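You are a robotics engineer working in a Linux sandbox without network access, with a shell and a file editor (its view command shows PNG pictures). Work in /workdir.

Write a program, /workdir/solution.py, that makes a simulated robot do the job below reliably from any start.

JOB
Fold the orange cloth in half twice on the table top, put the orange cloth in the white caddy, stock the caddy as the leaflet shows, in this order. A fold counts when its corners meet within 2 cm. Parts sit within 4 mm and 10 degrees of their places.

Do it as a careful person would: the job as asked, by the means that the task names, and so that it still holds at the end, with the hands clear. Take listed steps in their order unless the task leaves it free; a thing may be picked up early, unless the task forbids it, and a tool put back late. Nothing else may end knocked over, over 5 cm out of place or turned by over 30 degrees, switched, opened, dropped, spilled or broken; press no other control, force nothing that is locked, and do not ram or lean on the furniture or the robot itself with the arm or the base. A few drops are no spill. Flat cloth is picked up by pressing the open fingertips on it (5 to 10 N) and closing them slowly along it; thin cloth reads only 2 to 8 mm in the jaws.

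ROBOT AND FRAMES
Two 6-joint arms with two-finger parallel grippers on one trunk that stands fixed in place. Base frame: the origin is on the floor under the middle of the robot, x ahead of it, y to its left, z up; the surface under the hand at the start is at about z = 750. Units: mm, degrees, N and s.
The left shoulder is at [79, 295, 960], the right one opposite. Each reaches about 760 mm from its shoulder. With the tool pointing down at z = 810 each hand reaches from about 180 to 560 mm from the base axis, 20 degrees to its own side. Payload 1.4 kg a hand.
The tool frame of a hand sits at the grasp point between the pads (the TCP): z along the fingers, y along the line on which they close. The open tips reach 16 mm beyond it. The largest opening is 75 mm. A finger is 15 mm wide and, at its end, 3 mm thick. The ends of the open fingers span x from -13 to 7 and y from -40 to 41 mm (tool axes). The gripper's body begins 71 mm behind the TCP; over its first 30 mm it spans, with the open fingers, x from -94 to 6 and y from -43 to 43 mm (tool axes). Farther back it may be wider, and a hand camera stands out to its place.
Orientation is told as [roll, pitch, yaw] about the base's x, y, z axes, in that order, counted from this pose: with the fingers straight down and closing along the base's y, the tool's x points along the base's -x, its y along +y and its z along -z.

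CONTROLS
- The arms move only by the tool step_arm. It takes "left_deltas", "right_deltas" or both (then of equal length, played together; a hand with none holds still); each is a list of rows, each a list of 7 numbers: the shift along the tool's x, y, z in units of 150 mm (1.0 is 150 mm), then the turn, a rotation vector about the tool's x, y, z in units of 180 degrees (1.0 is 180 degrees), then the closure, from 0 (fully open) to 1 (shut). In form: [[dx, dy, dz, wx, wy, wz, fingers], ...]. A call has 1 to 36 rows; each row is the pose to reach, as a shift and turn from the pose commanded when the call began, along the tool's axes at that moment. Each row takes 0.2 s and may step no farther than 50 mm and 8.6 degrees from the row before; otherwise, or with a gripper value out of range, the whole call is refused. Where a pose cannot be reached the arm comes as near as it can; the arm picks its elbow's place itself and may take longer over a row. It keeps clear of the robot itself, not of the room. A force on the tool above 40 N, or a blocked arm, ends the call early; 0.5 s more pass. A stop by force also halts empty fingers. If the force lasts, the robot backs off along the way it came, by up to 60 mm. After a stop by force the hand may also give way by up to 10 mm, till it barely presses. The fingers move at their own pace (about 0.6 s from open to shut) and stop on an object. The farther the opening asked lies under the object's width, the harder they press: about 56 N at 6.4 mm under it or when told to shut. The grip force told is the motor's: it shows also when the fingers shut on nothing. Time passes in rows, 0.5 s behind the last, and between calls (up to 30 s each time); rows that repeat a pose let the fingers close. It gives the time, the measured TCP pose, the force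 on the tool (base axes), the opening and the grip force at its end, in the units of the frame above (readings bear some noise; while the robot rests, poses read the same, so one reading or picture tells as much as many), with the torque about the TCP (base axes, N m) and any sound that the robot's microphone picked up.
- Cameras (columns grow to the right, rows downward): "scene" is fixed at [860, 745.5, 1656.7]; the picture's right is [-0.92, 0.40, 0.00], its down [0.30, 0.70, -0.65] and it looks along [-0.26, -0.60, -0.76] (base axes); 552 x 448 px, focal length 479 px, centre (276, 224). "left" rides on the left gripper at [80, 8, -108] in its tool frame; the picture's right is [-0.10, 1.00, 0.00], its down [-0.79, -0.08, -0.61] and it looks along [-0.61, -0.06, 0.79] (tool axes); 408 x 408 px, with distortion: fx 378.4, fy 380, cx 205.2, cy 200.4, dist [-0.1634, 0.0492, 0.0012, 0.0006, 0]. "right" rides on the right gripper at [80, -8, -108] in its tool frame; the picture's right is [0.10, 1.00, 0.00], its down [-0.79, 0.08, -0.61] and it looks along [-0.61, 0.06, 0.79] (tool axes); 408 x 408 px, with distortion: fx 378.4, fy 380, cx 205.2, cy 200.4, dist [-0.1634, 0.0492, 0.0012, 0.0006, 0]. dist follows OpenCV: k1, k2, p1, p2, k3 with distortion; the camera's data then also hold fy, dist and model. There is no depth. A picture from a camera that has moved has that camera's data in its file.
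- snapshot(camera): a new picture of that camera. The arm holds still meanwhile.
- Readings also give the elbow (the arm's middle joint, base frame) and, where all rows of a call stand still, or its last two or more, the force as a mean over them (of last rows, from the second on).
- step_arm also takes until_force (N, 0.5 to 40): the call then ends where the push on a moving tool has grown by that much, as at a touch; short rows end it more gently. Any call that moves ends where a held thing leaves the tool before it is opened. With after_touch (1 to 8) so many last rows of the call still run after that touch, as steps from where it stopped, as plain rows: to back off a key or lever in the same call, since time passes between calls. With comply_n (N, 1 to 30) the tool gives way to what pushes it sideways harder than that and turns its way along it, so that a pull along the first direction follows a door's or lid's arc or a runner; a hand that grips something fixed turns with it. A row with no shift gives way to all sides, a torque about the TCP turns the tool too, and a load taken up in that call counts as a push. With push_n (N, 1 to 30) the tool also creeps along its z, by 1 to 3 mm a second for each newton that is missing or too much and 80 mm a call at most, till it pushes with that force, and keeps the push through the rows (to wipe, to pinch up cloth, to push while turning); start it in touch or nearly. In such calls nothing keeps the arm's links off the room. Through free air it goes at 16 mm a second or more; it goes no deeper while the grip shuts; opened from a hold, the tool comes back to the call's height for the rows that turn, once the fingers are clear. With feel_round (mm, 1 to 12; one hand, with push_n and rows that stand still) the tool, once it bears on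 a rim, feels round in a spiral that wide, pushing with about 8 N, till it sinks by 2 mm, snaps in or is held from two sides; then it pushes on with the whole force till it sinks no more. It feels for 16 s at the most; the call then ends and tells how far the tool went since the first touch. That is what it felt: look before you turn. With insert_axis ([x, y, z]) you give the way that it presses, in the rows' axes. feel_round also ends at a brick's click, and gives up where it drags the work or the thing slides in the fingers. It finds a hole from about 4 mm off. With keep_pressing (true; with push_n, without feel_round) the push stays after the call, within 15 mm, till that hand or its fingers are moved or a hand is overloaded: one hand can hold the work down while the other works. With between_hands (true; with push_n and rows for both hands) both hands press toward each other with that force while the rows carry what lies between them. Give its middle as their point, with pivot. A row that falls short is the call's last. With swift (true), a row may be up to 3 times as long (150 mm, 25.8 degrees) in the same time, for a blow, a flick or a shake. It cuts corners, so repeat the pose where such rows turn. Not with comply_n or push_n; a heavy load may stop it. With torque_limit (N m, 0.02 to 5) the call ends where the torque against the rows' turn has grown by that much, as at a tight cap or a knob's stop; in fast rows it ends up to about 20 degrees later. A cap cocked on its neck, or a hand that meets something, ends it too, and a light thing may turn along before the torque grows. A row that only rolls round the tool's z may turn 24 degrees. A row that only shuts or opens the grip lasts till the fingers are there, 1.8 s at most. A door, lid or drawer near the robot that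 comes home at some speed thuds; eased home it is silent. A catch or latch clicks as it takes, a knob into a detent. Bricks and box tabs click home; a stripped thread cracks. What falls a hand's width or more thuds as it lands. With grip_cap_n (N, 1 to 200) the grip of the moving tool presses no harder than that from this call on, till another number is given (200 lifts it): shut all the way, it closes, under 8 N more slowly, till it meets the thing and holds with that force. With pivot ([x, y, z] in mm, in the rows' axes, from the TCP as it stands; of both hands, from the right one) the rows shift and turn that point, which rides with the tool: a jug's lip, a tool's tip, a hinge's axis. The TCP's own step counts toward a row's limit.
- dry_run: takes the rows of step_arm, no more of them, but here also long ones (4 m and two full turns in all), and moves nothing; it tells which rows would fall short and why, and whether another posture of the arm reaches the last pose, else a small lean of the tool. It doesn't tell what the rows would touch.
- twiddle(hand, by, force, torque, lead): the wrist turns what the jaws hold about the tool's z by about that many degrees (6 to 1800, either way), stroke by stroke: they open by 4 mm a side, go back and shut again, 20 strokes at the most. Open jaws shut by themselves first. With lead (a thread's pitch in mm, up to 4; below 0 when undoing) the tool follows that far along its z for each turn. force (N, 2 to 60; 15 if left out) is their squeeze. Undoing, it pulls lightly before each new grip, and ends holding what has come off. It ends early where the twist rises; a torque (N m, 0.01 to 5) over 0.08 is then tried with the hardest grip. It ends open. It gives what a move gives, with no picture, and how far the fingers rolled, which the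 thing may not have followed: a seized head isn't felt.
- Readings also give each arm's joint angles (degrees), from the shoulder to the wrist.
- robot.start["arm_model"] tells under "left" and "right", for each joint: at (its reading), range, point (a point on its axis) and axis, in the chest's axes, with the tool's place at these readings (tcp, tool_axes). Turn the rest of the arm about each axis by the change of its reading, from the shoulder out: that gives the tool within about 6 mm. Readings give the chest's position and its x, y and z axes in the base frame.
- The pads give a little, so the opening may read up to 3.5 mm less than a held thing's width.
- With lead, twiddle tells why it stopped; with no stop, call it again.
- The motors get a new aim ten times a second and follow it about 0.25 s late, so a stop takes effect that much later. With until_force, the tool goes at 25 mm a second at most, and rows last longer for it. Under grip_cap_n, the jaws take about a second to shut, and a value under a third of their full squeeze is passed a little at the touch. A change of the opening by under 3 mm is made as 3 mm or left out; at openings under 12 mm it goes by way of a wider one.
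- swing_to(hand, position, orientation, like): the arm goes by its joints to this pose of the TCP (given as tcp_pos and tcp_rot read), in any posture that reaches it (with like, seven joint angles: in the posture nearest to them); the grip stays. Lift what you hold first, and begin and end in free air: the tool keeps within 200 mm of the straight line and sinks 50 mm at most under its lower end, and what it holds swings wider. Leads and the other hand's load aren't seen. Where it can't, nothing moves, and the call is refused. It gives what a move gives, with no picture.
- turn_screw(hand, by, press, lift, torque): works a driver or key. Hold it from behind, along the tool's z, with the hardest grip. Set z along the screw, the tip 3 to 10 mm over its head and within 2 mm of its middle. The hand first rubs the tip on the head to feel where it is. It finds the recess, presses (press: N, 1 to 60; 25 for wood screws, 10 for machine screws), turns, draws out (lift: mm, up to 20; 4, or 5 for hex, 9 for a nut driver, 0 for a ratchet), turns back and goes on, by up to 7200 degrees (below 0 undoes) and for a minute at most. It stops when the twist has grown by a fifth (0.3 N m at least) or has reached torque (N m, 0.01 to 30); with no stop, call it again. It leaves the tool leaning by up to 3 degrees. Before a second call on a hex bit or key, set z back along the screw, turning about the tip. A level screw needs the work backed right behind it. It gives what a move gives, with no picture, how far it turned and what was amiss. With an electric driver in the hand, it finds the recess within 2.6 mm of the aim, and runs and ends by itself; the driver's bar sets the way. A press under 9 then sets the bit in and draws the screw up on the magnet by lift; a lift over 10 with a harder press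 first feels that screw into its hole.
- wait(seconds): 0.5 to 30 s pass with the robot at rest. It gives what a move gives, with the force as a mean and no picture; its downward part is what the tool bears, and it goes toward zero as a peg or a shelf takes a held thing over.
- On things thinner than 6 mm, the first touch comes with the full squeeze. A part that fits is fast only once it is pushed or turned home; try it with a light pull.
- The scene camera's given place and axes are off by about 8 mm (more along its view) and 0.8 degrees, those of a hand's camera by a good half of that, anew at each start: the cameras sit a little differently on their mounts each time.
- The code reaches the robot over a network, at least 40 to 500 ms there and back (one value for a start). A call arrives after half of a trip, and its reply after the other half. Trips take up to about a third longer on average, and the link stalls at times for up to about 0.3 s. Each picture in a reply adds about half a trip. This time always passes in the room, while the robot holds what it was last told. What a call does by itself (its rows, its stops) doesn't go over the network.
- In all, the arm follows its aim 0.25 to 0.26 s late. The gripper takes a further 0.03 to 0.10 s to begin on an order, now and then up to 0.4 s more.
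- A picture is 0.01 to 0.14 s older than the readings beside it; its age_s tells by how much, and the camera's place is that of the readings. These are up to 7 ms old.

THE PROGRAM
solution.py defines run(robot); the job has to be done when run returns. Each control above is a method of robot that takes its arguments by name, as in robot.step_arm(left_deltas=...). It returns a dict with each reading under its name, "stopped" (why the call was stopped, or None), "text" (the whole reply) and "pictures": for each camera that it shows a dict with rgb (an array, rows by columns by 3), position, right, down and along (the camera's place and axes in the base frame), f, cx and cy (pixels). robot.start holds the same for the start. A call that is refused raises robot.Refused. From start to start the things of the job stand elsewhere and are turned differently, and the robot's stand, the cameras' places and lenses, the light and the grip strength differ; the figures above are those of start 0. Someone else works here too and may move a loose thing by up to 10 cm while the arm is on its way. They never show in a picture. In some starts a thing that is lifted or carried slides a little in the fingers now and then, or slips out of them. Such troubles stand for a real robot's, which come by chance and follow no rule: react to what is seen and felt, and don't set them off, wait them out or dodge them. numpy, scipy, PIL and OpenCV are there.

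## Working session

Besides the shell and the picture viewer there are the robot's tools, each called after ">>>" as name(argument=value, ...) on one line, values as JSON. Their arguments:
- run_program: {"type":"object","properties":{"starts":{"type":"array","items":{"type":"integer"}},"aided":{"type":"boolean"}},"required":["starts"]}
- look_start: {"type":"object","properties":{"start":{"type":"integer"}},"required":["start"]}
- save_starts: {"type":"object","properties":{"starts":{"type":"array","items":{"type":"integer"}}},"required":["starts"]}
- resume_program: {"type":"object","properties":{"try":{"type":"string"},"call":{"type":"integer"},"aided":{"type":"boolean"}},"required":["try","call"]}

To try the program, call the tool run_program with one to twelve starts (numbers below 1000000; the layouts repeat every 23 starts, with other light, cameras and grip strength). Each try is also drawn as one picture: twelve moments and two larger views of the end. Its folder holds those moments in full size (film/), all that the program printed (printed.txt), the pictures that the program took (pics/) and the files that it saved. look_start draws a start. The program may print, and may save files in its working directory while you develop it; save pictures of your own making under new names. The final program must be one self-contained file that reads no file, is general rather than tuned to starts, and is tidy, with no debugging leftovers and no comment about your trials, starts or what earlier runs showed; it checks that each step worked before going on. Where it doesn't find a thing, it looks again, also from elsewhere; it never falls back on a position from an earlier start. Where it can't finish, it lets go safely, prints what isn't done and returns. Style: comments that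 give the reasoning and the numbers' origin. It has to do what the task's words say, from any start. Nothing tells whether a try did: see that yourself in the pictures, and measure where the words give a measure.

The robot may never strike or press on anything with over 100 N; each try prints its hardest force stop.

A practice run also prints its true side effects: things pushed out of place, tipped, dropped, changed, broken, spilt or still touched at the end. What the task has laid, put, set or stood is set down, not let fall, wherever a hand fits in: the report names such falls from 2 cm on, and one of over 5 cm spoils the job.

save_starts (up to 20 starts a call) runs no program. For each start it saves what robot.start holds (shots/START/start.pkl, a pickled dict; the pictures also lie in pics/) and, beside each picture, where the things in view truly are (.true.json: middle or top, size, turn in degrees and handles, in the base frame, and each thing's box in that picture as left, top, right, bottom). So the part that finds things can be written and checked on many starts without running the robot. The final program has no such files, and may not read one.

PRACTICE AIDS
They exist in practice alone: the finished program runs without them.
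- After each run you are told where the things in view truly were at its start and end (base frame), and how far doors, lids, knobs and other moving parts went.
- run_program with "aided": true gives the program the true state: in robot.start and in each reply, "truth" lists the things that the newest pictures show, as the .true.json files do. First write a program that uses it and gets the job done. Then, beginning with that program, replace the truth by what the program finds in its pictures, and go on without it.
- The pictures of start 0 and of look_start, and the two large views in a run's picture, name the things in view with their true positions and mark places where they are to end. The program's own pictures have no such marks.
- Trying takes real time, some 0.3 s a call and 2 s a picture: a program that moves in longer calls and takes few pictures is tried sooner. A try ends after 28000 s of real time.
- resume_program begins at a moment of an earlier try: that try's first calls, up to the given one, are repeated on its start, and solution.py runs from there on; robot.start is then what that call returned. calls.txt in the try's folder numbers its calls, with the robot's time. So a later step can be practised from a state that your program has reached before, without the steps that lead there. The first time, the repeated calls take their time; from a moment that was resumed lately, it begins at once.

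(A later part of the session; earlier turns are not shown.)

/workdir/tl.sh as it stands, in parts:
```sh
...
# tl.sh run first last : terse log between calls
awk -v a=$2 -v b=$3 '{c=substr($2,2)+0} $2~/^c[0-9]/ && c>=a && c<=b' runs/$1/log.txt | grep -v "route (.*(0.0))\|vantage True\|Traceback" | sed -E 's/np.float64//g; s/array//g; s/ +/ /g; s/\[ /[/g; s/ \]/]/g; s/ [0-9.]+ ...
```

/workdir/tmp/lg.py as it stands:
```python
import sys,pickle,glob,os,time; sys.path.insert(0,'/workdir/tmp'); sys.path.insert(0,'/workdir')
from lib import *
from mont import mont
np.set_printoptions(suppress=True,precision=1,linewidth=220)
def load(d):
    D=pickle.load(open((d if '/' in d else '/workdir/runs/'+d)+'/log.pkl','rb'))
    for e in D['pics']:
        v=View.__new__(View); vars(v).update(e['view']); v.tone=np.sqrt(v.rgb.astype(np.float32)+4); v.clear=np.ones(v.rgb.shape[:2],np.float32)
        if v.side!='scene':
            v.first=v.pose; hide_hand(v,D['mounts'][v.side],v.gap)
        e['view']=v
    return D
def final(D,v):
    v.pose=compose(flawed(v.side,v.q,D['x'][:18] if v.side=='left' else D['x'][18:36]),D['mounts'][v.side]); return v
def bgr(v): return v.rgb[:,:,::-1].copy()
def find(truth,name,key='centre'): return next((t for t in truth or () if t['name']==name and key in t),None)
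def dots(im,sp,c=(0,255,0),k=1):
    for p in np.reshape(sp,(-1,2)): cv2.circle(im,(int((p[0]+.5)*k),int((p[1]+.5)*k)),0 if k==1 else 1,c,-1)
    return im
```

>>> run_program(starts=[2323,2327,2328,2329,2330,2332,2334,2336,2337,2338,2339,2342], aided=true)

```text
start 2323: the program ran to its end; ended at 601 s after 260 calls; force stops 0; side effects: kit cloth on the floor; picture: runs/026_start2323/film.png
truly, at the start (base frame, mm): orange cloth middle [488.0, 83.0, 754.0], its own corners [[494.0, 257.0, 754.0], [314.0, 86.0, 753.0], [494.0, -81.0, 753.0], [648.0, 69.0, 753.0]], 97% lying open; white caddy top [723.0, 281.0, 754.0], turned -135.0 degrees; sealed blue spray middle [315.0, 48.0, 814.0], turned -55.0 degrees; small refill bottle middle [352.0, -32.0, 800.0], turned -54.0 degrees; small water bottle middle [290.0, -35.0, 800.0], turned -44.0 degrees; orange funnel middle [390.0, -92.0, 787.0], turned -54.0 degrees; neck brush middle [336.0, -130.0, 812.0], turned -54.0 degrees; kit board middle [329.0, -55.0, 769.0], turned -144.0 degrees; wiping cloth middle [429.0, -272.0, 760.0], its own corners [[439.0, -219.0, 753.0], [548.0, -249.0, 753.0], [480.0, -316.0, 760.0], [297.0, -264.0, 767.0]], 65% lying open; sponge middle [580.0, -99.0, 766.0]
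truly, at the end (base frame, mm): orange cloth middle [414.0, 223.0, 12.0], its own corners [[513.0, 216.0, 3.0], [340.0, 116.0, 7.0], [337.0, 154.0, 20.0], [553.0, 253.0, 3.0]], 44% lying open; white caddy top [530.0, 118.0, 754.0], turned 137.0 degrees; sealed blue spray middle [515.0, -39.0, 812.0], turned -101.0 degrees; small refill bottle middle [352.0, -32.0, 800.0], turned -54.0 degrees; small water bottle middle [290.0, -35.0, 800.0], turned -44.0 degrees; orange funnel middle [390.0, -92.0, 787.0], turned -54.0 degrees; neck brush middle [336.0, -130.0, 812.0], turned -54.0 degrees; white caddy middle [511.0, 97.0, 768.0], turned 137.0 degrees; kit board middle [329.0, -55.0, 769.0], turned -144.0 degrees; bottle carton lid middle [569.0, -457.0, 878.0], turned to -0.0 degrees (shut 0.0, open 150.0); sponge middle [580.0, -99.0, 766.0]; wiping cloth middle [429.0, -272.0, 760.0], its own corners [[439.0, -219.0, 753.0], [548.0, -249.0, 753.0], [480.0, -316.0, 760.0], [297.0, -264.0, 767.0]], 65% lying open; small funnel middle [665.0, -7.0, 784.0], turned -45.0 degrees; bottle carton middle [576.0, -449.0, 814.0], turned -45.0 degrees; black spray button middle [740.0, -101.0, 863.0], slid to -0.0 (shut 0.0, open 6.0); sprayer middle [740.0, -101.0, 806.0], turned -5.0 degrees
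truly, parts that move: bottle carton lid turns from 0 (shut) to 150 (open) degrees: -0 at the start, -0 to -0 on the way, -0 at the end; black spray button slides from 0 (shut) to 6 (open) mm: -0 at the start, -0 to -0 on the way, -0 at the end; white spray button slides from 0 (shut) to 6 (open) mm: -0 at the start, -0 to -0 on the way, -0 at the end
found 42 drawn 99 [the spray does not sit in its hole] [the spray could not be gripped] [the spray could not be gripped] [the spray could not be gripped] CRASH Trouble('gave up')

start 2327: the program ran to its end; ended at 317 s after 184 calls; force stops 0; side effects: kit cloth on the floor; picture: runs/026_start2327/film.png
truly, at the start (base frame, mm): orange cloth middle [479.0, -25.0, 754.0], its own corners [[483.0, 149.0, 754.0], [305.0, -25.0, 753.0], [487.0, -190.0, 753.0], [639.0, -36.0, 753.0]], 97% lying open; white caddy top [688.0, 175.0, 754.0], turned -135.0 degrees; sealed blue spray middle [271.0, -231.0, 814.0], turned -171.0 degrees; small refill bottle middle [380.0, -70.0, 771.0], turned 67.0 degrees; small water bottle middle [293.0, -160.0, 800.0], turned -35.0 degrees; orange funnel middle [374.0, -209.0, 787.0], turned -44.0 degrees; neck brush middle [328.0, -256.0, 812.0], turned -44.0 degrees; kit board middle [308.0, -184.0, 769.0], turned -134.0 degrees; wiping cloth middle [394.0, -378.0, 760.0], its own corners [[404.0, -325.0, 753.0], [512.0, -354.0, 753.0], [445.0, -422.0, 760.0], [262.0, -370.0, 767.0]], 65% lying open; sponge middle [545.0, -205.0, 766.0]; small funnel middle [629.0, -113.0, 784.0], turned -45.0 degrees; dust cap middle [705.0, -207.0, 862.0], turned -5.0 degrees; black spray button middle [705.0, -207.0, 863.0], slid to -0.0 (shut 0.0, open 6.0);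 sprayer middle [705.0, -207.0, 806.0], turned -5.0 degrees; label middle [599.0, -369.0, 751.0], turned -45.0 degrees; label middle [623.0, -344.0, 751.0], turned -45.0 degrees
truly, at the end (base frame, mm): orange cloth middle [347.0, 92.0, 17.0], its own corners [[428.0, 236.0, 11.0], [382.0, 86.0, 6.0], [235.0, -32.0, 13.0], [380.0, 16.0, 3.0]], 38% lying open; white caddy top [491.0, 16.0, 754.0], turned 139.0 degrees; sealed blue spray middle [481.0, -142.0, 812.0], turned 170.0 degrees; small refill bottle middle [445.0, -111.0, 798.0], turned 5.0 degrees; small water bottle middle [407.0, -77.0, 798.0], turned 67.0 degrees; orange funnel middle [363.0, -40.0, 785.0], turned 19.0 degrees; neck brush middle [135.0, 161.0, 52.0], turned 54.0 degrees; kit board middle [308.0, -184.0, 769.0], turned -133.0 degrees; wiping cloth middle [394.0, -378.0, 760.0], its own corners [[404.0, -325.0, 753.0], [512.0, -354.0, 753.0], [445.0, -422.0, 760.0], [262.0, -370.0, 767.0]], 65% lying open; white caddy middle [473.0, -5.0, 768.0], turned 139.0 degrees
truly, parts that move: black spray button slides from 0 (shut) to 6 (open) mm: -0 at the start, -0 to -0 on the way, -0 at the end; bottle carton lid turns from 0 (shut) to 150 (open) degrees: -0 at the start, -0 to -0 on the way, -0 at the end; white spray button slides from 0 (shut) to 6 (open) mm: -0 at the start, -0 to -0 on the way, -0 at the end
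found 44 up 76 drawn 126 spr 161 ref 188 wat 215 fun 241 [the brush does not sit in its hole] [cramped] CRASH Trouble('no room can be made around the brush')

start 2328: the program ran to its end; ended at 408 s after 225 calls; force stops 0; side effects: kit cloth on the floor; picture: runs/026_start2328/film.png
truly, at the start (base frame, mm): orange cloth middle [558.0, 139.0, 754.0], its own corners [[559.0, 314.0, 754.0], [383.0, 138.0, 753.0], [567.0, -25.0, 753.0], [717.0, 130.0, 753.0]], 96% lying open; table top top [920.0, 72.0, 750.0], turned -45.0 degrees; white caddy top [759.0, 316.0, 754.0], turned -135.0 degrees; sealed blue spray middle [339.0, -69.0, 814.0], turned -49.0 degrees; small refill bottle middle [432.0, 65.0, 768.0], turned -51.0 degrees; small water bottle middle [283.0, 42.0, 794.0], turned 125.0 degrees; orange funnel middle [480.0, -43.0, 781.0], turned 58.0 degrees; neck brush middle [383.0, -123.0, 812.0], turned -49.0 degrees; kit board middle [370.0, -49.0, 769.0], turned -139.0 degrees; wiping cloth middle [465.0, -237.0, 760.0], its own corners [[475.0, -184.0, 753.0], [583.0, -213.0, 753.0], [516.0, -281.0, 760.0], [332.0, -229.0, 767.0]], 65% lying open; sponge middle [615.0, -64.0, 766.0]; label middle [670.0, -227.0, 751.0], turned -45.0 degrees; bottle carton lid middle [604.0, -421.0, 878.0], turned to -0.0 degrees (shut 0.0, open 150.0); small funnel middle [700.0, 28.0, 784.0], turned -45.0 degrees
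truly, at the end (base frame, mm): orange cloth middle [446.0, 262.0, 15.0], its own corners [[543.0, 399.0, 4.0], [494.0, 224.0, 3.0], [316.0, 161.0, 3.0], [499.0, 209.0, 5.0]], 42% lying open; table top top [920.0, 72.0, 750.0], turned -45.0 degrees; white caddy top [754.0, 284.0, 754.0], turned -140.0 degrees; sealed blue spray middle [909.0, 250.0, 812.0], turned -26.0 degrees; small refill bottle middle [871.0, 218.0, 798.0], turned 85.0 degrees; small water bottle middle [832.0, 185.0, 798.0], turned 145.0 degrees; orange funnel middle [789.0, 148.0, 785.0], turned 123.0 degrees; neck brush middle [756.0, 120.0, 810.0], turned -9.0 degrees; white caddy middle [772.0, 262.0, 768.0], turned -140.0 degrees; small funnel middle [700.0, 28.0, 784.0], turned -45.0 degrees; sponge middle [615.0, -64.0, 766.0]; dust cap middle [776.0, -66.0, 862.0], turned -5.0 degrees; black spray button middle [776.0, -66.0, 863.0], slid to -0.0 (shut 0.0, open 6.0); sprayer middle [776.0, -66.0, 806.0], turned -5.0 degrees; spray bottle middle [776.0, -66.0, 798.0], turned -5.0 degrees; kit board middle [371.0, -50.0, 769.0], turned -139.0 degrees
truly, parts that move: bottle carton lid turns from 0 (shut) to 150 (open) degrees: -0 at the start, -0 to -0 on the way, -0 at the end; black spray button slides from 0 (shut) to 6 (open) mm: -0 at the start, -0 to -0 on the way, -0 at the end; white spray button slides from 0 (shut) to 6 (open) mm: -0 at the start, -0 to -0 on the way, -0 at the end
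found 54 [the refill bottle does not stand] up 103 drawn 176 spr 206 ref 244 wat 270 fun 302 bru 340 CRASH Trouble('the caddy could not be drawn to its place')

start 2329: the program ran to its end; ended at 418 s after 239 calls; force stops 0; side effects: kit cloth on the floor; picture: runs/026_start2329/film.png
truly, at the start (base frame, mm): orange cloth middle [478.0, -71.0, 754.0], its own corners [[350.0, 47.0, 754.0], [361.0, -201.0, 753.0], [605.0, -175.0, 753.0], [592.0, 41.0, 753.0]], 98% lying open; white caddy top [513.0, 210.0, 754.0], turned -90.0 degrees; sealed blue spray middle [421.0, -174.0, 770.0], turned -22.0 degrees; small refill bottle middle [478.0, -268.0, 800.0], turned 135.0 degrees; small water bottle middle [395.0, -330.0, 800.0], turned -136.0 degrees; orange funnel middle [543.0, -312.0, 787.0], turned -12.0 degrees; neck brush middle [529.0, -376.0, 812.0], turned -12.0 degrees; kit board middle [474.0, -325.0, 769.0], turned -102.0 degrees; white caddy middle [541.0, 210.0, 768.0], turned -90.0 degrees
truly, at the end (base frame, mm): orange cloth middle [347.0, -31.0, 13.0], its own corners [[416.0, 63.0, 3.0], [399.0, -132.0, 3.0], [393.0, -155.0, 3.0], [401.0, 85.0, 10.0]], 40% lying open; white caddy top [499.0, -52.0, 754.0], turned -177.0 degrees; sealed blue spray middle [601.0, -173.0, 812.0], turned -156.0 degrees; small refill bottle middle [552.0, -175.0, 798.0], turned 135.0 degrees; small water bottle middle [500.0, -177.0, 798.0], turned -144.0 degrees; orange funnel middle [419.0, -176.0, 800.0], turned -101.0 degrees; neck brush middle [529.0, -376.0, 812.0], turned -12.0 degrees; white caddy middle [500.0, -80.0, 768.0], turned -177.0 degrees; kit board middle [474.0, -325.0, 769.0], turned -102.0 degrees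; sponge middle [680.0, -160.0, 766.0]; small funnel middle [675.0, -35.0, 784.0], turned 0.0 degrees; wiping cloth middle [696.0, -389.0, 760.0], its own corners [[666.0, -344.0, 753.0], [763.0, -289.0, 753.0], [763.0, -384.0, 760.0], [597.0, -477.0, 767.0]], 65% lying open; sprayer middle [795.0, -48.0, 806.0], turned 40.0 degrees; black spray button middle [795.0, -48.0, 863.0], slid to -0.0 (shut 0.0, open 6.0); dust cap middle [795.0, -48.0, 862.0], turned 40.0 degrees; spray bottle middle [795.0, -48.0, 798.0], turned 40.0 degrees
truly, parts that move: black spray button slides from 0 (shut) to 6 (open) mm: -0 at the start, -0 to -0 on the way, -0 at the end
found 52 up 83 drawn 156 spr 186 ref 213 wat 240 [the funnel does not enter its hole] [the right arm cannot reach [ 442. -207.  845.]] [the funnel does not sit in its hole] [the funnel does not sit in its hole] CRASH Trouble('gave up')

start 2330: the program ran to its end; ended at 310 s after 150 calls; force stops 0; side effects: kit cloth on the floor; picture: runs/026_start2330/film.png
truly, at the start (base frame, mm): orange cloth middle [549.0, 127.0, 754.0], its own corners [[557.0, 301.0, 754.0], [375.0, 132.0, 753.0], [553.0, -37.0, 753.0], [708.0, 112.0, 753.0]], 98% lying open; table top top [920.0, 72.0, 750.0], turned -45.0 degrees; white caddy top [759.0, 316.0, 754.0], turned -135.0 degrees; sealed blue spray middle [251.0, -78.0, 766.0], turned 121.0 degrees; small refill bottle middle [365.0, -24.0, 800.0], turned 66.0 degrees; small water bottle middle [318.0, 21.0, 800.0], turned 43.0 degrees; orange funnel middle [461.0, -35.0, 787.0], turned 46.0 degrees; neck brush middle [389.0, -107.0, 812.0], turned -59.0 degrees; bottle carton lid middle [604.0, -421.0, 878.0], turned to -0.0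 degrees (shut 0.0, open 150.0); wiping cloth middle [465.0, -237.0, 760.0], its own corners [[475.0, -183.0, 753.0], [583.0, -213.0, 753.0], [516.0, -281.0, 760.0], [332.0, -229.0, 767.0]], 65% lying open; kit board middle [388.0, -32.0, 769.0], turned -149.0 degrees; bottle carton middle [612.0, -413.0, 814.0], turned -45.0 degrees
truly, at the end (base frame, mm): orange cloth middle [431.0, 288.0, 14.0], its own corners [[512.0, 418.0, 3.0], [538.0, 254.0, 6.0], [325.0, 189.0, 11.0], [332.0, 271.0, 3.0]], 48% lying open; table top top [920.0, 72.0, 750.0], turned -45.0 degrees; white caddy top [565.0, 159.0, 754.0], turned 138.0 degrees; sealed blue spray middle [554.0, 0.0, 812.0], turned -104.0 degrees; small refill bottle middle [516.0, 33.0, 798.0], turned 78.0 degrees; small water bottle middle [478.0, 67.0, 798.0], turned -8.0 degrees; orange funnel middle [486.0, -54.0, 764.0], turned 101.0 degrees; neck brush middle [389.0, -107.0, 812.0], turned -59.0 degrees; wiping cloth middle [465.0, -237.0, 760.0], its own corners [[475.0, -183.0, 753.0], [583.0, -213.0, 753.0], [516.0, -281.0, 760.0], [332.0, -229.0, 767.0]], 65% lying open; kit board middle [388.0, -32.0, 769.0], turned -149.0 degrees; bottle carton lid middle [604.0, -421.0, 878.0], turned to -0.0 degrees (shut 0.0, open 150.0); bottle carton middle [612.0, -413.0, 814.0], turned -45.0 degrees; label middle [670.0, -227.0, 751.0], turned -45.0 degrees; sponge middle [615.0, -63.0, 766.0]
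truly, parts that move: bottle carton lid turns from 0 (shut) to 150 (open) degrees: -0 at the start, -0 to -0 on the way, -0 at the end; black spray button slides from 0 (shut) to 6 (open) mm: -0 at the start, -0 to -0 on the way, -0 at the end; white spray button slides from 0 (shut) to 6 (open) mm: -0 at the start, -0 to -0 on the way, -0 at the end
found 51 up 117 drawn 172 spr 203 ref 231 wat 259 [the left arm cannot reach [468. -41. 858.]] [cramped] CRASH Trouble('no room can be made around the funnel')

start 2332: the program ran to its end; ended at 452 s after 203 calls; force stops 0; side effects: kit cloth on the floor; picture: runs/026_start2332/film.png
truly, at the start (base frame, mm): orange cloth middle [517.0, 29.0, 754.0], its own corners [[529.0, 202.0, 754.0], [343.0, 37.0, 753.0], [517.0, -136.0, 753.0], [676.0, 10.0, 753.0]], 98% lying open; table top top [885.0, -34.0, 750.0], turned -45.0 degrees; white caddy top [723.0, 210.0, 754.0], turned -135.0 degrees; sealed blue spray middle [203.0, -200.0, 765.0], turned -42.0 degrees; small refill bottle middle [307.0, -188.0, 800.0], turned -32.0 degrees; small water bottle middle [320.0, -59.0, 800.0], turned -45.0 degrees; orange funnel middle [456.0, -165.0, 781.0], turned 49.0 degrees; neck brush middle [353.0, -208.0, 812.0], turned -45.0 degrees; kit board middle [334.0, -136.0, 769.0], turned -135.0 degrees; wiping cloth middle [429.0, -343.0, 760.0], its own corners [[440.0, -290.0, 753.0], [548.0, -319.0, 753.0], [481.0, -387.0, 760.0], [297.0, -335.0, 767.0]], 65% lying open; sponge middle [580.0, -169.0, 766.0]; small funnel middle [665.0, -78.0, 784.0], turned -45.0 degrees; label middle [635.0, -333.0, 751.0], turned -45.0 degrees
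truly, at the end (base frame, mm): orange cloth middle [390.0, 161.0, 10.0], its own corners [[494.0, 295.0, 5.0], [465.0, 100.0, 7.0], [296.0, 36.0, 3.0], [271.0, 190.0, 3.0]], 60% lying open; white caddy top [526.0, 53.0, 754.0], turned 138.0 degrees; sealed blue spray middle [514.0, -106.0, 812.0], turned -109.0 degrees; small refill bottle middle [478.0, -73.0, 798.0], turned 122.0 degrees; small water bottle middle [440.0, -39.0, 798.0], turned 54.0 degrees; orange funnel middle [398.0, -2.0, 786.0], turned 175.0 degrees; neck brush middle [384.0, 13.0, 843.0], turned 86.0 degrees; kit board middle [335.0, -135.0, 769.0], turned -134.0 degrees; white caddy middle [507.0, 32.0, 768.0], turned 138.0 degrees; sponge middle [580.0, -169.0, 766.0]; wiping cloth middle [429.0, -343.0, 760.0], its own corners [[440.0, -290.0, 753.0], [548.0, -319.0, 753.0], [481.0, -387.0, 760.0], [297.0, -335.0, 767.0]], 65% lying open
truly, parts that move: bottle carton lid turns from 0 (shut) to 150 (open) degrees: -0 at the start, -0 to -0 on the way, -0 at the end; black spray button slides from 0 (shut) to 6 (open) mm: -0 at the start, -0 to -0 on the way, -0 at the end; white spray button slides from 0 (shut) to 6 (open) mm: -0 at the start, -0 to -0 on the way, -0 at the end
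found 54 [the right arm cannot reach [ 250. -275.  824.]] up 136 drawn 225 spr 258 ref 296 wat 331 fun 372 [the brush does not sit in its hole] [cramped] CRASH Trouble('no room can be made around the brush')

start 2334: the program ran to its end; ended at 47 s after 24 calls; force stops 0; side effects: none; picture: runs/026_start2334/film.png
truly, at the start (base frame, mm): orange cloth middle [515.0, 10.0, 754.0], its own corners [[518.0, 184.0, 754.0], [340.0, 11.0, 753.0], [523.0, -154.0, 753.0], [674.0, -1.0, 753.0]], 97% lying open; table top top [885.0, -34.0, 750.0], turned -45.0 degrees; white caddy top [723.0, 210.0, 754.0], turned -135.0 degrees; sealed blue spray middle [201.0, -201.0, 765.0], turned -36.0 degrees; small refill bottle middle [344.0, -116.0, 800.0], turned -44.0 degrees; small water bottle middle [272.0, -90.0, 800.0], turned -44.0 degrees; orange funnel middle [334.0, -37.0, 781.0], turned -57.0 degrees; neck brush middle [345.0, -215.0, 812.0], turned -44.0 degrees; kit board middle [325.0, -143.0, 769.0], turned -134.0 degrees; wiping cloth middle [429.0, -343.0, 760.0], its own corners [[440.0, -290.0, 753.0], [548.0, -319.0, 753.0], [481.0, -387.0, 760.0], [297.0, -335.0, 767.0]], 65% lying open; sponge middle [580.0, -169.0, 766.0]; small funnel middle [665.0, -78.0, 784.0], turned -45.0 degrees
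truly, at the end (base frame, mm): orange cloth middle [515.0, 10.0, 754.0], its own corners [[518.0, 184.0, 754.0], [340.0, 11.0, 753.0], [523.0, -154.0, 753.0], [674.0, -1.0, 753.0]], 97% lying open; white caddy top [723.0, 210.0, 754.0], turned -135.0 degrees; sealed blue spray middle [201.0, -201.0, 765.0], turned -36.0 degrees; small refill bottle middle [344.0, -116.0, 800.0], turned -44.0 degrees; small water bottle middle [272.0, -90.0, 800.0], turned -44.0 degrees; orange funnel middle [334.0, -37.0, 781.0], turned -57.0 degrees; neck brush middle [345.0, -215.0, 812.0], turned -44.0 degrees; kit board middle [325.0, -143.0, 769.0], turned -134.0 degrees; wiping cloth middle [429.0, -343.0, 760.0], its own corners [[440.0, -290.0, 753.0], [548.0, -319.0, 753.0], [481.0, -387.0, 760.0], [297.0, -335.0, 767.0]], 65% lying open
truly, parts that move: bottle carton lid turns from 0 (shut) to 150 (open) degrees: -0 at the start, -0 to -0 on the way, -0 at the end; black spray button slides from 0 (shut) to 6 (open) mm: -0 at the start, -0 to -0 on the way, -0 at the end; white spray button slides from 0 (shut) to 6 (open) mm: -0 at the start, -0 to -0 on the way, -0 at the end
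found 47 [cramped] CRASH Trouble('no room can be made around the spray')

start 2336: the program ran to its end; ended at 302 s after 171 calls; force stops 0; side effects: kit cloth on the floor; picture: runs/026_start2336/film.png
truly, at the start (base frame, mm): orange cloth middle [431.0, 324.0, 754.0], its own corners [[313.0, 452.0, 754.0], [304.0, 204.0, 753.0], [550.0, 210.0, 753.0], [554.0, 426.0, 753.0]], 97% lying open; sealed blue spray middle [443.0, 43.0, 814.0], turned -4.0 degrees; small refill bottle middle [372.0, 26.0, 800.0], turned 86.0 degrees; small water bottle middle [452.0, 207.0, 771.0], turned 172.0 degrees; orange funnel middle [518.0, 102.0, 787.0], turned -4.0 degrees; neck brush middle [512.0, 36.0, 812.0], turned -4.0 degrees; kit board middle [451.0, 79.0, 769.0], turned -94.0 degrees; small funnel middle [625.0, 365.0, 784.0], turned 0.0 degrees
truly, at the end (base frame, mm): white caddy top [439.0, 346.0, 754.0], turned -178.0 degrees; sealed blue spray middle [539.0, 224.0, 812.0], turned -2.0 degrees; small refill bottle middle [490.0, 221.0, 798.0], turned 87.0 degrees; small water bottle middle [440.0, 220.0, 798.0], turned -143.0 degrees; orange funnel middle [361.0, 217.0, 797.0], turned 85.0 degrees; neck brush middle [512.0, 36.0, 812.0], turned -4.0 degrees; white caddy middle [440.0, 318.0, 768.0], turned -178.0 degrees; kit board middle [451.0, 79.0, 769.0], turned -94.0 degrees; sponge middle [630.0, 240.0, 766.0]; small funnel middle [625.0, 365.0, 784.0], turned 0.0 degrees
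truly, parts that move: black spray button slides from 0 (shut) to 6 (open) mm: -0 at the start, -0 to -0 on the way, -0 at the end
found 51 [the left hand was stopped on its way: stopped in row 5 (left hand): the held thing left the tool; the commanded pose is now the measured one] [the left hand was stopped on its way: stopped in row 6 (left hand): the held thing left the tool; the commanded pose is now the measured one] up 123 drawn 177 spr 209 ref 234 wat 256 [the funnel does not sit in its hole] [cramped] CRASH Trouble('no room can be made around the funnel')

start 2337: the program ran to its end; ended at 261 s after 133 calls; force stops 0; side effects: kit cloth on the floor; kit spray is still touched; picture: runs/026_start2337/film.png
truly, at the start (base frame, mm): orange cloth middle [521.0, 100.0, 754.0], its own corners [[519.0, 275.0, 754.0], [348.0, 95.0, 753.0], [535.0, -63.0, 753.0], [681.0, 94.0, 753.0]], 98% lying open; white caddy top [723.0, 281.0, 754.0], turned -135.0 degrees; sealed blue spray middle [346.0, 117.0, 766.0], turned -29.0 degrees; small refill bottle middle [340.0, -6.0, 800.0], turned 72.0 degrees; small water bottle middle [247.0, -164.0, 768.0], turned -43.0 degrees; orange funnel middle [452.0, -83.0, 781.0], turned 141.0 degrees; neck brush middle [353.0, -138.0, 812.0], turned -45.0 degrees; kit board middle [334.0, -65.0, 769.0], turned -135.0 degrees; wiping cloth middle [429.0, -272.0, 760.0], its own corners [[439.0, -219.0, 753.0], [548.0, -249.0, 753.0], [480.0, -316.0, 760.0], [297.0, -264.0, 767.0]], 65% lying open; sponge middle [580.0, -99.0, 766.0]; small funnel middle [665.0, -7.0, 784.0], turned -45.0 degrees; label middle [635.0, -263.0, 751.0], turned -45.0 degrees; label middle [659.0, -239.0, 751.0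], turned -45.0 degrees
truly, at the end (base frame, mm): white caddy top [528.0, 124.0, 754.0], turned 139.0 degrees; sealed blue spray middle [518.0, -33.0, 841.0], turned -121.0 degrees; small refill bottle middle [340.0, -6.0, 800.0], turned 72.0 degrees; small water bottle middle [290.0, -18.0, 800.0], turned -155.0 degrees; orange funnel middle [452.0, -83.0, 781.0], turned 141.0 degrees; neck brush middle [353.0, -138.0, 812.0], turned -45.0 degrees; sponge middle [580.0, -99.0, 766.0]; white caddy middle [509.0, 103.0, 768.0], turned 139.0 degrees; small funnel middle [665.0, -7.0, 784.0], turned -45.0 degrees; kit board middle [334.0, -65.0, 769.0], turned -135.0 degrees; sprayer middle [740.0, -101.0, 806.0], turned -5.0 degrees; black spray button middle [740.0, -101.0, 863.0], slid to -0.0 (shut 0.0, open 6.0); spray bottle middle [740.0, -101.0, 798.0], turned -5.0 degrees; label middle [659.0, -239.0, 751.0], turned -45.0 degrees; wiping cloth middle [429.0, -272.0, 760.0], its own corners [[439.0, -219.0, 753.0], [548.0, -249.0, 753.0], [480.0, -316.0, 760.0], [297.0, -264.0, 767.0]], 65% lying open; label middle [635.0, -263.0, 751.0], turned -45.0 degrees
truly, parts that move: black spray button slides from 0 (shut) to 6 (open) mm: -0 at the start, -0 to -0 on the way, -0 at the end; white spray button slides from 0 (shut) to 6 (open) mm: -0 at the start, -0 to -0 on the way, -0 at the end; bottle carton lid turns from 0 (shut) to 150 (open) degrees: -0 at the start, -0 to -0 on the way, -0 at the end
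found 50 up 79 [the water bottle does not stand] up 156 drawn 216 [the left arm cannot reach [521. -24. 847.]] [the hand cannot set the spray down as it holds it] [the hand cannot set the spray down as it holds it] [the hand cannot set the spray down as it holds it] CRASH Trouble('gave up')

start 2338: the program ran to its end; ended at 450 s after 252 calls; force stops 0; side effects: kit brush on the floor; kit cloth on the floor; picture: runs/026_start2338/film.png
truly, at the start (base frame, mm): orange cloth middle [513.0, 37.0, 754.0], its own corners [[523.0, 211.0, 754.0], [339.0, 44.0, 753.0], [515.0, -128.0, 753.0], [672.0, 20.0, 753.0]], 98% lying open; table top top [885.0, -34.0, 750.0], turned -45.0 degrees; white caddy top [723.0, 210.0, 754.0], turned -135.0 degrees; sealed blue spray middle [279.0, -257.0, 766.0], turned -44.0 degrees; small refill bottle middle [359.0, 20.0, 771.0], turned -39.0 degrees; small water bottle middle [221.0, -197.0, 768.0], turned 139.0 degrees; orange funnel middle [413.0, -158.0, 787.0], turned -40.0 degrees; neck brush middle [371.0, -209.0, 812.0], turned -40.0 degrees; kit board middle [345.0, -138.0, 769.0], turned -130.0 degrees; wiping cloth middle [429.0, -343.0, 760.0], its own corners [[439.0, -290.0, 753.0], [548.0, -319.0, 753.0], [480.0, -387.0, 760.0], [297.0, -335.0, 767.0]], 65% lying open; sponge middle [580.0, -170.0, 766.0]; small funnel middle [665.0, -78.0, 784.0], turned -45.0 degrees
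truly, at the end (base frame, mm): orange cloth middle [382.0, 148.0, 11.0], its own corners [[519.0, 243.0, 3.0], [455.0, 79.0, 7.0], [279.0, 23.0, 3.0], [309.0, 161.0, 3.0]], 57% lying open; table top top [885.0, -34.0, 750.0], turned -45.0 degrees; white caddy top [538.0, 58.0, 754.0], turned 139.0 degrees; sealed blue spray middle [527.0, -99.0, 812.0], turned 136.0 degrees; small refill bottle middle [491.0, -69.0, 798.0], turned -179.0 degrees; small water bottle middle [452.0, -35.0, 798.0], turned -159.0 degrees; orange funnel middle [411.0, 2.0, 785.0], turned 17.0 degrees; neck brush middle [683.0, 859.0, 7.0], turned -76.0 degrees; kit board middle [347.0, -137.0, 769.0], turned -129.0 degrees; wiping cloth middle [429.0, -343.0, 760.0], its own corners [[439.0, -290.0, 753.0], [548.0, -319.0, 753.0], [480.0, -387.0, 760.0], [297.0, -335.0, 767.0]], 65% lying open
truly, parts that move: bottle carton lid turns from 0 (shut) to 150 (open) degrees: -0 at the start, -0 to -0 on the way, -0 at the end; black spray button slides from 0 (shut) to 6 (open) mm: -0 at the start, -0 to -0 on the way, -0 at the end; white spray button slides from 0 (shut) to 6 (open) mm: -0 at the start, -0 to -0 on the way, -0 at the end
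found 42 up 72 up 136 up 192 drawn 248 [the spray does not enter its hole] spr 310 ref 341 wat 370 fun 397 [the brush does not sit in its hole] [cramped] CRASH Trouble('no room can be made around the brush')

start 2339: the program ran to its end; ended at 188 s after 107 calls; force stops 0; side effects: kit cloth on the floor; picture: runs/026_start2339/film.png
truly, at the start (base frame, mm): orange cloth middle [487.0, -78.0, 754.0], its own corners [[488.0, 96.0, 754.0], [312.0, -79.0, 753.0], [496.0, -243.0, 753.0], [647.0, -88.0, 753.0]], 99% lying open; table top top [850.0, -140.0, 750.0], turned -45.0 degrees; white caddy top [688.0, 104.0, 754.0], turned -135.0 degrees; sealed blue spray middle [280.0, -300.0, 814.0], turned 26.0 degrees; small refill bottle middle [399.0, -157.0, 771.0], turned -50.0 degrees; small water bottle middle [271.0, -150.0, 800.0], turned 146.0 degrees; orange funnel middle [370.0, -274.0, 787.0], turned -48.0 degrees; neck brush middle [322.0, -318.0, 812.0], turned -48.0 degrees; kit board middle [306.0, -244.0, 769.0], turned -138.0 degrees; sponge middle [544.0, -276.0, 766.0]; wiping cloth middle [394.0, -449.0, 760.0], its own corners [[404.0, -396.0, 753.0], [512.0, -425.0, 753.0], [445.0, -493.0, 760.0], [262.0, -441.0, 767.0]], 65% lying open; small funnel middle [629.0, -184.0, 784.0], turned -45.0 degrees; black spray button middle [705.0, -278.0, 863.0], slid to -0.0 (shut 0.0, open 6.0); sprayer middle [705.0, -278.0, 806.0], turned -5.0 degrees; label middle [599.0, -439.0, 751.0], turned -45.0 degrees; label middle [623.0, -415.0, 751.0], turned -45.0 degrees
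truly, at the end (base frame, mm): orange cloth middle [353.0, 34.0, 16.0], its own corners [[456.0, 171.0, 10.0], [390.0, 0.0, 3.0], [268.0, -100.0, 7.0], [398.0, -26.0, 3.0]], 40% lying open; white caddy top [492.0, -56.0, 754.0], turned 139.0 degrees; sealed blue spray middle [483.0, -213.0, 812.0], turned 2.0 degrees; small refill bottle middle [346.0, -160.0, 768.0], turned -134.0 degrees; small water bottle middle [271.0, -150.0, 800.0], turned 146.0 degrees; orange funnel middle [370.0, -274.0, 787.0], turned -48.0 degrees; neck brush middle [322.0, -318.0, 812.0], turned -48.0 degrees; kit board middle [306.0, -244.0, 769.0], turned -138.0 degrees; white caddy middle [474.0, -77.0, 768.0], turned 139.0 degrees; sponge middle [544.0, -276.0, 766.0]; wiping cloth middle [394.0, -449.0, 760.0], its own corners [[404.0, -396.0, 753.0], [512.0, -425.0, 753.0], [445.0, -493.0, 760.0], [262.0, -441.0, 767.0]], 65% lying open; small funnel middle [629.0, -184.0, 784.0], turned -45.0 degrees
truly, parts that move: black spray button slides from 0 (shut) to 6 (open) mm: -0 at the start, -0 to -0 on the way, -0 at the end; bottle carton lid turns from 0 (shut) to 150 (open) degrees: -0 at the start, -0 to -0 on the way, -0 at the end
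found 45 up 88 drawn 143 spr 168 [the right hand was stopped on its way: stopped in row 7 (right hand): the held thing left the tool; the commanded pose is now the measured one] [there is no free place to stand a bottle] [there is no free place to stand a bottle] [there is no free place to stand a bottle] CRASH Trouble('gave up')

start 2342: the program ran to its end; ended at 147 s after 71 calls; force stops 0; side effects: kit cloth on the floor; picture: runs/026_start2342/film.png
truly, at the start (base frame, mm): orange cloth middle [499.0, -45.0, 754.0], its own corners [[507.0, 129.0, 754.0], [324.0, -39.0, 753.0], [502.0, -210.0, 753.0], [658.0, -61.0, 753.0]], 98% lying open; table top top [885.0, -105.0, 750.0], turned -45.0 degrees; white caddy top [723.0, 139.0, 754.0], turned -135.0 degrees; sealed blue spray middle [342.0, -245.0, 814.0], turned 96.0 degrees; small refill bottle middle [280.0, -201.0, 800.0], turned -169.0 degrees; small water bottle middle [304.0, -123.0, 800.0], turned 76.0 degrees; orange funnel middle [376.0, -161.0, 787.0], turned -3.0 degrees; neck brush middle [375.0, -286.0, 812.0], turned -42.0 degrees; kit board middle [353.0, -214.0, 769.0], turned -132.0 degrees; wiping cloth middle [429.0, -414.0, 760.0], its own corners [[439.0, -360.0, 753.0], [548.0, -390.0, 753.0], [480.0, -458.0, 760.0], [297.0, -405.0, 767.0]], 65% lying open; sponge middle [580.0, -240.0, 766.0]; label middle [635.0, -404.0, 751.0], turned -45.0 degrees; small funnel middle [665.0, -148.0, 784.0], turned -45.0 degrees; label middle [659.0, -380.0, 751.0], turned -45.0 degrees; dust cap middle [740.0, -243.0, 862.0], turned -5.0 degrees; black spray button middle [740.0, -243.0, 863.0], slid to -0.0 (shut 0.0, open 6.0)
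truly, at the end (base frame, mm): orange cloth middle [401.0, 74.0, 16.0], its own corners [[477.0, 212.0, 3.0], [469.0, 51.0, 9.0], [283.0, -31.0, 10.0], [439.0, 5.0, 3.0]], 40% lying open; table top top [885.0, -105.0, 750.0], turned -45.0 degrees; white caddy top [540.0, -10.0, 754.0], turned 140.0 degrees; sealed blue spray middle [342.0, -245.0, 814.0], turned 96.0 degrees; small water bottle middle [304.0, -123.0, 800.0], turned 76.0 degrees; orange funnel middle [376.0, -161.0, 787.0], turned -3.0 degrees; neck brush middle [375.0, -286.0, 812.0], turned -42.0 degrees; white caddy middle [522.0, -32.0, 768.0], turned 140.0 degrees; wiping cloth middle [429.0, -414.0, 760.0], its own corners [[439.0, -360.0, 753.0], [548.0, -390.0, 753.0], [480.0, -458.0, 760.0], [297.0, -405.0, 767.0]], 65% lying open; kit board middle [353.0, -214.0, 769.0], turned -132.0 degrees; bottle carton lid middle [569.0, -598.0, 878.0], turned to -0.0 degrees (shut 0.0, open 150.0); bottle carton middle [576.0, -590.0, 814.0], turned -45.0 degrees; small funnel middle [665.0, -148.0, 784.0], turned -45.0 degrees; sponge middle [580.0, -240.0, 766.0]
truly, parts that move: black spray button slides from 0 (shut) to 6 (open) mm: -0 at the start, -0 to -0 on the way, -0 at the end; bottle carton lid turns from 0 (shut) to 150 (open) degrees: -0 at the start, -0 to -0 on the way, -0 at the end; white spray button slides from 0 (shut) to 6 (open) mm: -0 at the start, -0 to -0 on the way, -0 at the end
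found 48 CRASH Trouble('the caddy could not be drawn to its place')
```

```bash
cd /workdir; cat tl.sh; f(){ grep -v "route\|vantage\|^    \|^  File\|see_caddy" runs/026_start$1/log.txt | sed 's/np.float64//g;s/array//g;s/  */ /g' ; }; echo 2323; f 2323 | grep -B22 -m1 TROUBLE | cut -c1-150; echo 2327;  f 2327 | grep -B34 -m1 TROUBLE | cut -c1-150
```

```text
#!/bin/bash
# tl.sh run first last : terse log between calls
awk -v a=$2 -v b=$3 '{c=substr($2,2)+0} $2~/^c[0-9]/ && c>=a && c<=b' runs/$1/log.txt | grep -v "route (.*(0.0))\|vantage True\|Traceback" | sed -E 's/np.float64//g; s/array//g; s/ +/ /g; s/\[ /[/g; s/ \]/]/g; s/ [0-9.]+s$//; s/^ ?[0-9.]+ //; s/ go / /; s/(e \[[^]]*\]) \[[^]]*\]/\1/; s/stopped in //; s/; the commanded pose.*//' | grep -v "## plan.*None" | cut -c1-${4:-150}
2323
 117.5 c62 go l 5 [451.4 44.7 60.1] e [ 3.1 -1.1 0.5] [-0.3 -0.2 0.4] F [-0.4 -0.7 0.7] gap 48.6 
 118.9 c63 go l 4 [446.2 47.3 43.7] e [ 1.5 -2.8 0.3] [-0.5 -0.3 0.2] F [ 0. -0.5 1.4] gap 48.6 
 120.0 c64 go l 2 [445.3 42. 42.5] e [-1.4 1.4 -0.9] [0.3 0.4 0. ] F [ 0.4 -0.9 -0.4] gap 48.6 
 121.8 c65 grip [('l', 0, 29.2)] {'grip_cap_n': 40} 
 123.6 c66 go l 6 [444.4 40.8 85.6] e [ 0.9 -0.2 -1.7] [-0.1 -0.1 0. ] F [-0.1 0. -2.5] gap 29.2 
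 126.6 c67 go l 11 [369.4 256.5 114.7] e [ 3.2 -1.3 3.3] [-0.6 -0.7 0.1] F [-4.4 2.9 -1.3] gap 29.2 
 126.6 c68 PIC 14 left stock
 126.6 c68 ## in_hand True [20.3 -0.4 51.6] -153.6 [370.3 256.2 74.6] 0.1s
 126.6 c68 ## sight_seat (([-1. , -1.9, 0. ]), ([373.4, 252.1, 4. ])) 0.0s
 128.5 c69 go l 5 [372.4 248.6 78.2] e [-2.2 2.8 -7.7] [0.6 0.9 0. ] F [ 1.8 0.1 -0.6] gap 28.9 
 128.5 c70 PIC 15 left stock
 128.5 c70 ## in_hand True [21.7 -0.2 51. ] -157.4 [373.7 246.6 38.4] 0.1s
 128.5 c70 ## sight_seat (([-0.3, -0.8, -0. ]), ([372. , 251.8, 4. ])) 0.0s
 130.9 c71 go l 8 [370. 259.3 61.2] e [ 2.2 -1.7 0.2] [-0.7 -0.6 0.1] F [ 0.6 -0.9 -0.2] gap 28.9 
 132.8 c72 go l 6 [369.7 259.5 44.1] e [ 0.4 -0.1 6.2] [-0.5 -0.4 0.1] F [0.3 0. 5.4] gap 28.9 
 133.8 c73 go l 2 [369.5 258.9 44.9] e [-0.3 0.6 0.7] [ 0.1 0. -0. ] F [-2.2 0.7 0.4] gap 28.9 
 134.8 c74 grip [('l', (43.0), 42.8)] 
 136.4 c75 go l 5 [373.6 248.8 75. ] e [ 0.4 -0. -2.6] [ 0.1 -0.1 -0.1] F [ 2.6 -2.3 -0.3] gap 42.8 
 138.0 c76 go l 5 [381.9 226.7 129.4] e [ 0.1 0.2 -0.9] [-0.1 -0.1 -0.1] F [ 3.2 -2.6 -0.1] gap 62.9 
 138.0 c77 PIC 16 left stock
 138.0 c77 ## sight_seat (([ 8.7, -5.8, 0. ]), ([369.3, 261.7, 4. ])) 0.0s
 138.0 c77 ## sits spray False 0.1s
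 138.0 c77 TROUBLE Traceback (most recent call last):
2327
 276.1 c158 ## in_hand True [-8. 1.2 58.1] -171.6 [382.4 48.6 34.9] 0.1s
 276.1 c158 ## sight_seat (([-1.3, -2.1, 0. ]), ([381.6, 54.1, 4. ])) 0.0s
 277.8 c159 go r 4 [380.2 69.2 89.4] e [-0.5 0.6 0.3] [-0. -0.1 -0. ] F [-0.4 0.2 -1.3] gap 11.7 
 280.1 c160 go r 8 [380.1 69.4 75.4] e [-0.3 0.4 14.3] [ 0.2 -0.1 0.1] F [-0.7 0.5 12.5] gap 11.7 
 280.1 c161 PIC 39 right stock
 280.1 c161 ## in_hand True [-10.7 1.5 58.7] -171.6 [382.4 48.8 34.7] 0.0s
 280.1 c161 ## sight_seat (([-1.1, -2.4, 0. ]), ([381.7, 54.5, 4. ])) 0.0s
 281.9 c162 go r 4 [380.4 73.1 88.5] e [-0.4 0.2 -1. ] [-0.1 0. 0.1] F [-0.4 0.1 -1.3] gap 11.7 
 284.1 c163 go r 8 [380.3 73.3 75.2] e [-0.2 0.1 13.8] [-0.1 -0. 0.1] F [-0.1 0.5 11.3] gap 11.7 
 284.1 c164 PIC 40 right stock
 284.1 c164 ## in_hand False [-10.7 1.5 58.5] -171.6 [382.6 53.1 34.8] 0.2s
 284.1 c164 ## sight_seat (([-0.7, -2.5, 0. ]), ([381.4, 54.8, 4. ])) 0.0s
 286.0 c165 go r 4 [378.7 73.3 88.8] e [ 0.5 1.1 -0.4] [-0.2 -0.1 0.2] F [-0.4 0.7 -0.9] gap 11.7 
 288.3 c166 go r 8 [379.1 74.2 75.1] e [ 0.8 0.2 13.9] [0.2 0. 0. ] F [-1.8 0.4 12.4] gap 11.7 
 288.3 c167 PIC 41 right stock
 288.3 c167 ## in_hand True [-13.3 1.5 55.8] -171.4 [381.2 51.2 38.1] 0.2s
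 288.3 c167 ## sight_seat (([-1.2, -2.3, -0. ]), ([381.6, 54.3, 4. ])) 0.0s
 290.2 c168 go r 4 [381.9 74.4 86.4] e [-1.5 -0.4 0.3] [0.1 0.1 0.3] F [-0.7 0.8 -1.1] gap 11.7 
 292.4 c169 go r 8 [380.8 75.1 74.9] e [-0.3 -0.1 16.8] [ 0.2 -0.2 -0.6] F [ 0.2 0.7 14.5] gap 11.7 
 292.4 c170 PIC 42 right stock
 292.4 c170 ## in_hand True [-28.6 1.4 74.1] 173.6 [382. 34.3 22.1] 0.2s
 292.4 c170 ## sight_seat (([ 1.5, -4.4, -0. ]), ([381.2, 57.7, 4. ])) 0.0s
 295.2 c171 go r 8 [379.9 76.1 110. ] e [-3.8 3.9 -0.1] [0.5 0.5 0.6] F [-1.8 -1.9 -0.9] gap 11.7 
 297.4 c172 go r 8 [379.6 82. 81.7] e [ 0.5 0.1 -0.4] [ 0.2 -0. -0.2] F [0.9 0.1 1.2] gap 11.7 
 299.1 c173 go r 5 [376.6 87. 72.2] e [ 5.2 -1. 12.9] [-0.9 -1.9 -0.1] F [-0.7 1.1 6.9] gap 11.7 
 301.7 c174 go r 10 [377.2 87.3 71.8] e [ 4.9 -1.9 16.5] [-0.1 -2.2 -0.1] F [0.1 0.5 5.2] gap 11.7 
 304.6 c175 go r 11 [377.2 87.2 71.4] e [ 4.8 -1.8 22.1] [-0.3 -2.3 -0.2] F [-0.6 0.7 8. ] gap 11.7 
 305.6 c176 go r 2 [377. 87.8 72.6] e [ 0.5 -0.2 1.2] [-0. -0.2 -0.1] F [-0.5 -0.1 5.5] gap 11.7 
 307.7 c177 grip [('r', (25.0), 24.9)] 
 309.4 c178 go r 5 [378.4 83.9 107.2] e [-0. -0.8 -0.9] [ 0. 0.3 -0.3] F [ 0.6 -0.2 -0.6] gap 24.9 
 310.8 c179 go r 4 [378. 78.5 138.2] e [ 0.2 0.5 -0.1] [0. 0.1 0. ] F [ 0.6 0.1 -0.7] gap 44.7 
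 310.8 c180 PIC 43 right stock
 310.8 c180 ## sight_seat (([-2.4, -2.9, -0. ]), ([382.8, 53.9, 4. ])) 0.0s
 310.8 c180 ## sits brush False 0.1s
 310.8 c180 TROUBLE Traceback (most recent call last):
```

```bash
cd /workdir; cat show.py | head -20; grep "PIC" runs/026_start2327/log.txt | tail -12 | awk '{printf $4" "$5" "$6"; "}'; echo; grep "PIC" runs/026_start2332/log.txt | tail -14 | awk '{printf $4" "$5" "$6"; "}'; echo;  grep "PIC" runs/026_start2338/log.txt | tail -16 | awk '{printf $4" "$5" "$6"; "}'; python show.py 4 0.85 026_start2323 15,16 026_start2327 33,34,35,36,37,38,39,41,42,43
```

```text
import sys; sys.path.insert(0,'/workdir/tmp')
from lg import *
# show.py cols scale run i,j,k [run i,j,k ...]
cols,scale=int(sys.argv[1]),float(sys.argv[2]); ims=[];lb=[]
for run,idx in zip(sys.argv[3::2],sys.argv[4::2]):
    L=pickle.load(open(f'runs/{run}/log.pkl','rb'))['pics']
    for i in map(int,idx.split(',')):
        im=L[i]['view']['rgb'][:,:,::-1]; s=L[i]['view']['side']
        ims.append(im[:340] if s!='scene' else im[60:400,100:508]); lb.append(f'{run[9:]}:{i}{s[0]}')
mont(ims,'tmp/a.png',cols,scale,lb)
34 right stock; 35 right stock; 36 right stock; 37 right stock; 38 right stock; 39 right stock; 40 right stock; 41 right stock; 42 right stock; 43 right stock; 44 right stock; 45 right stock; 
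33 right stock; 34 right stock; 35 right stock; 36 right stock; 37 right stock; 38 right stock; 39 right stock; 40 right stock; 41 right stock; 42 right stock; 43 right stock; 44 right stock; 45 right stock; 46 right stock; 
43 right stock; 44 right stock; 45 right stock; 46 right stock; 47 right stock; 48 right stock; 49 right stock; 50 right stock; 51 right stock; 52 right stock; 53 right stock; 54 right stock; 55 right stock; 56 right stock; 57 right stock; 58 right stock; 
```

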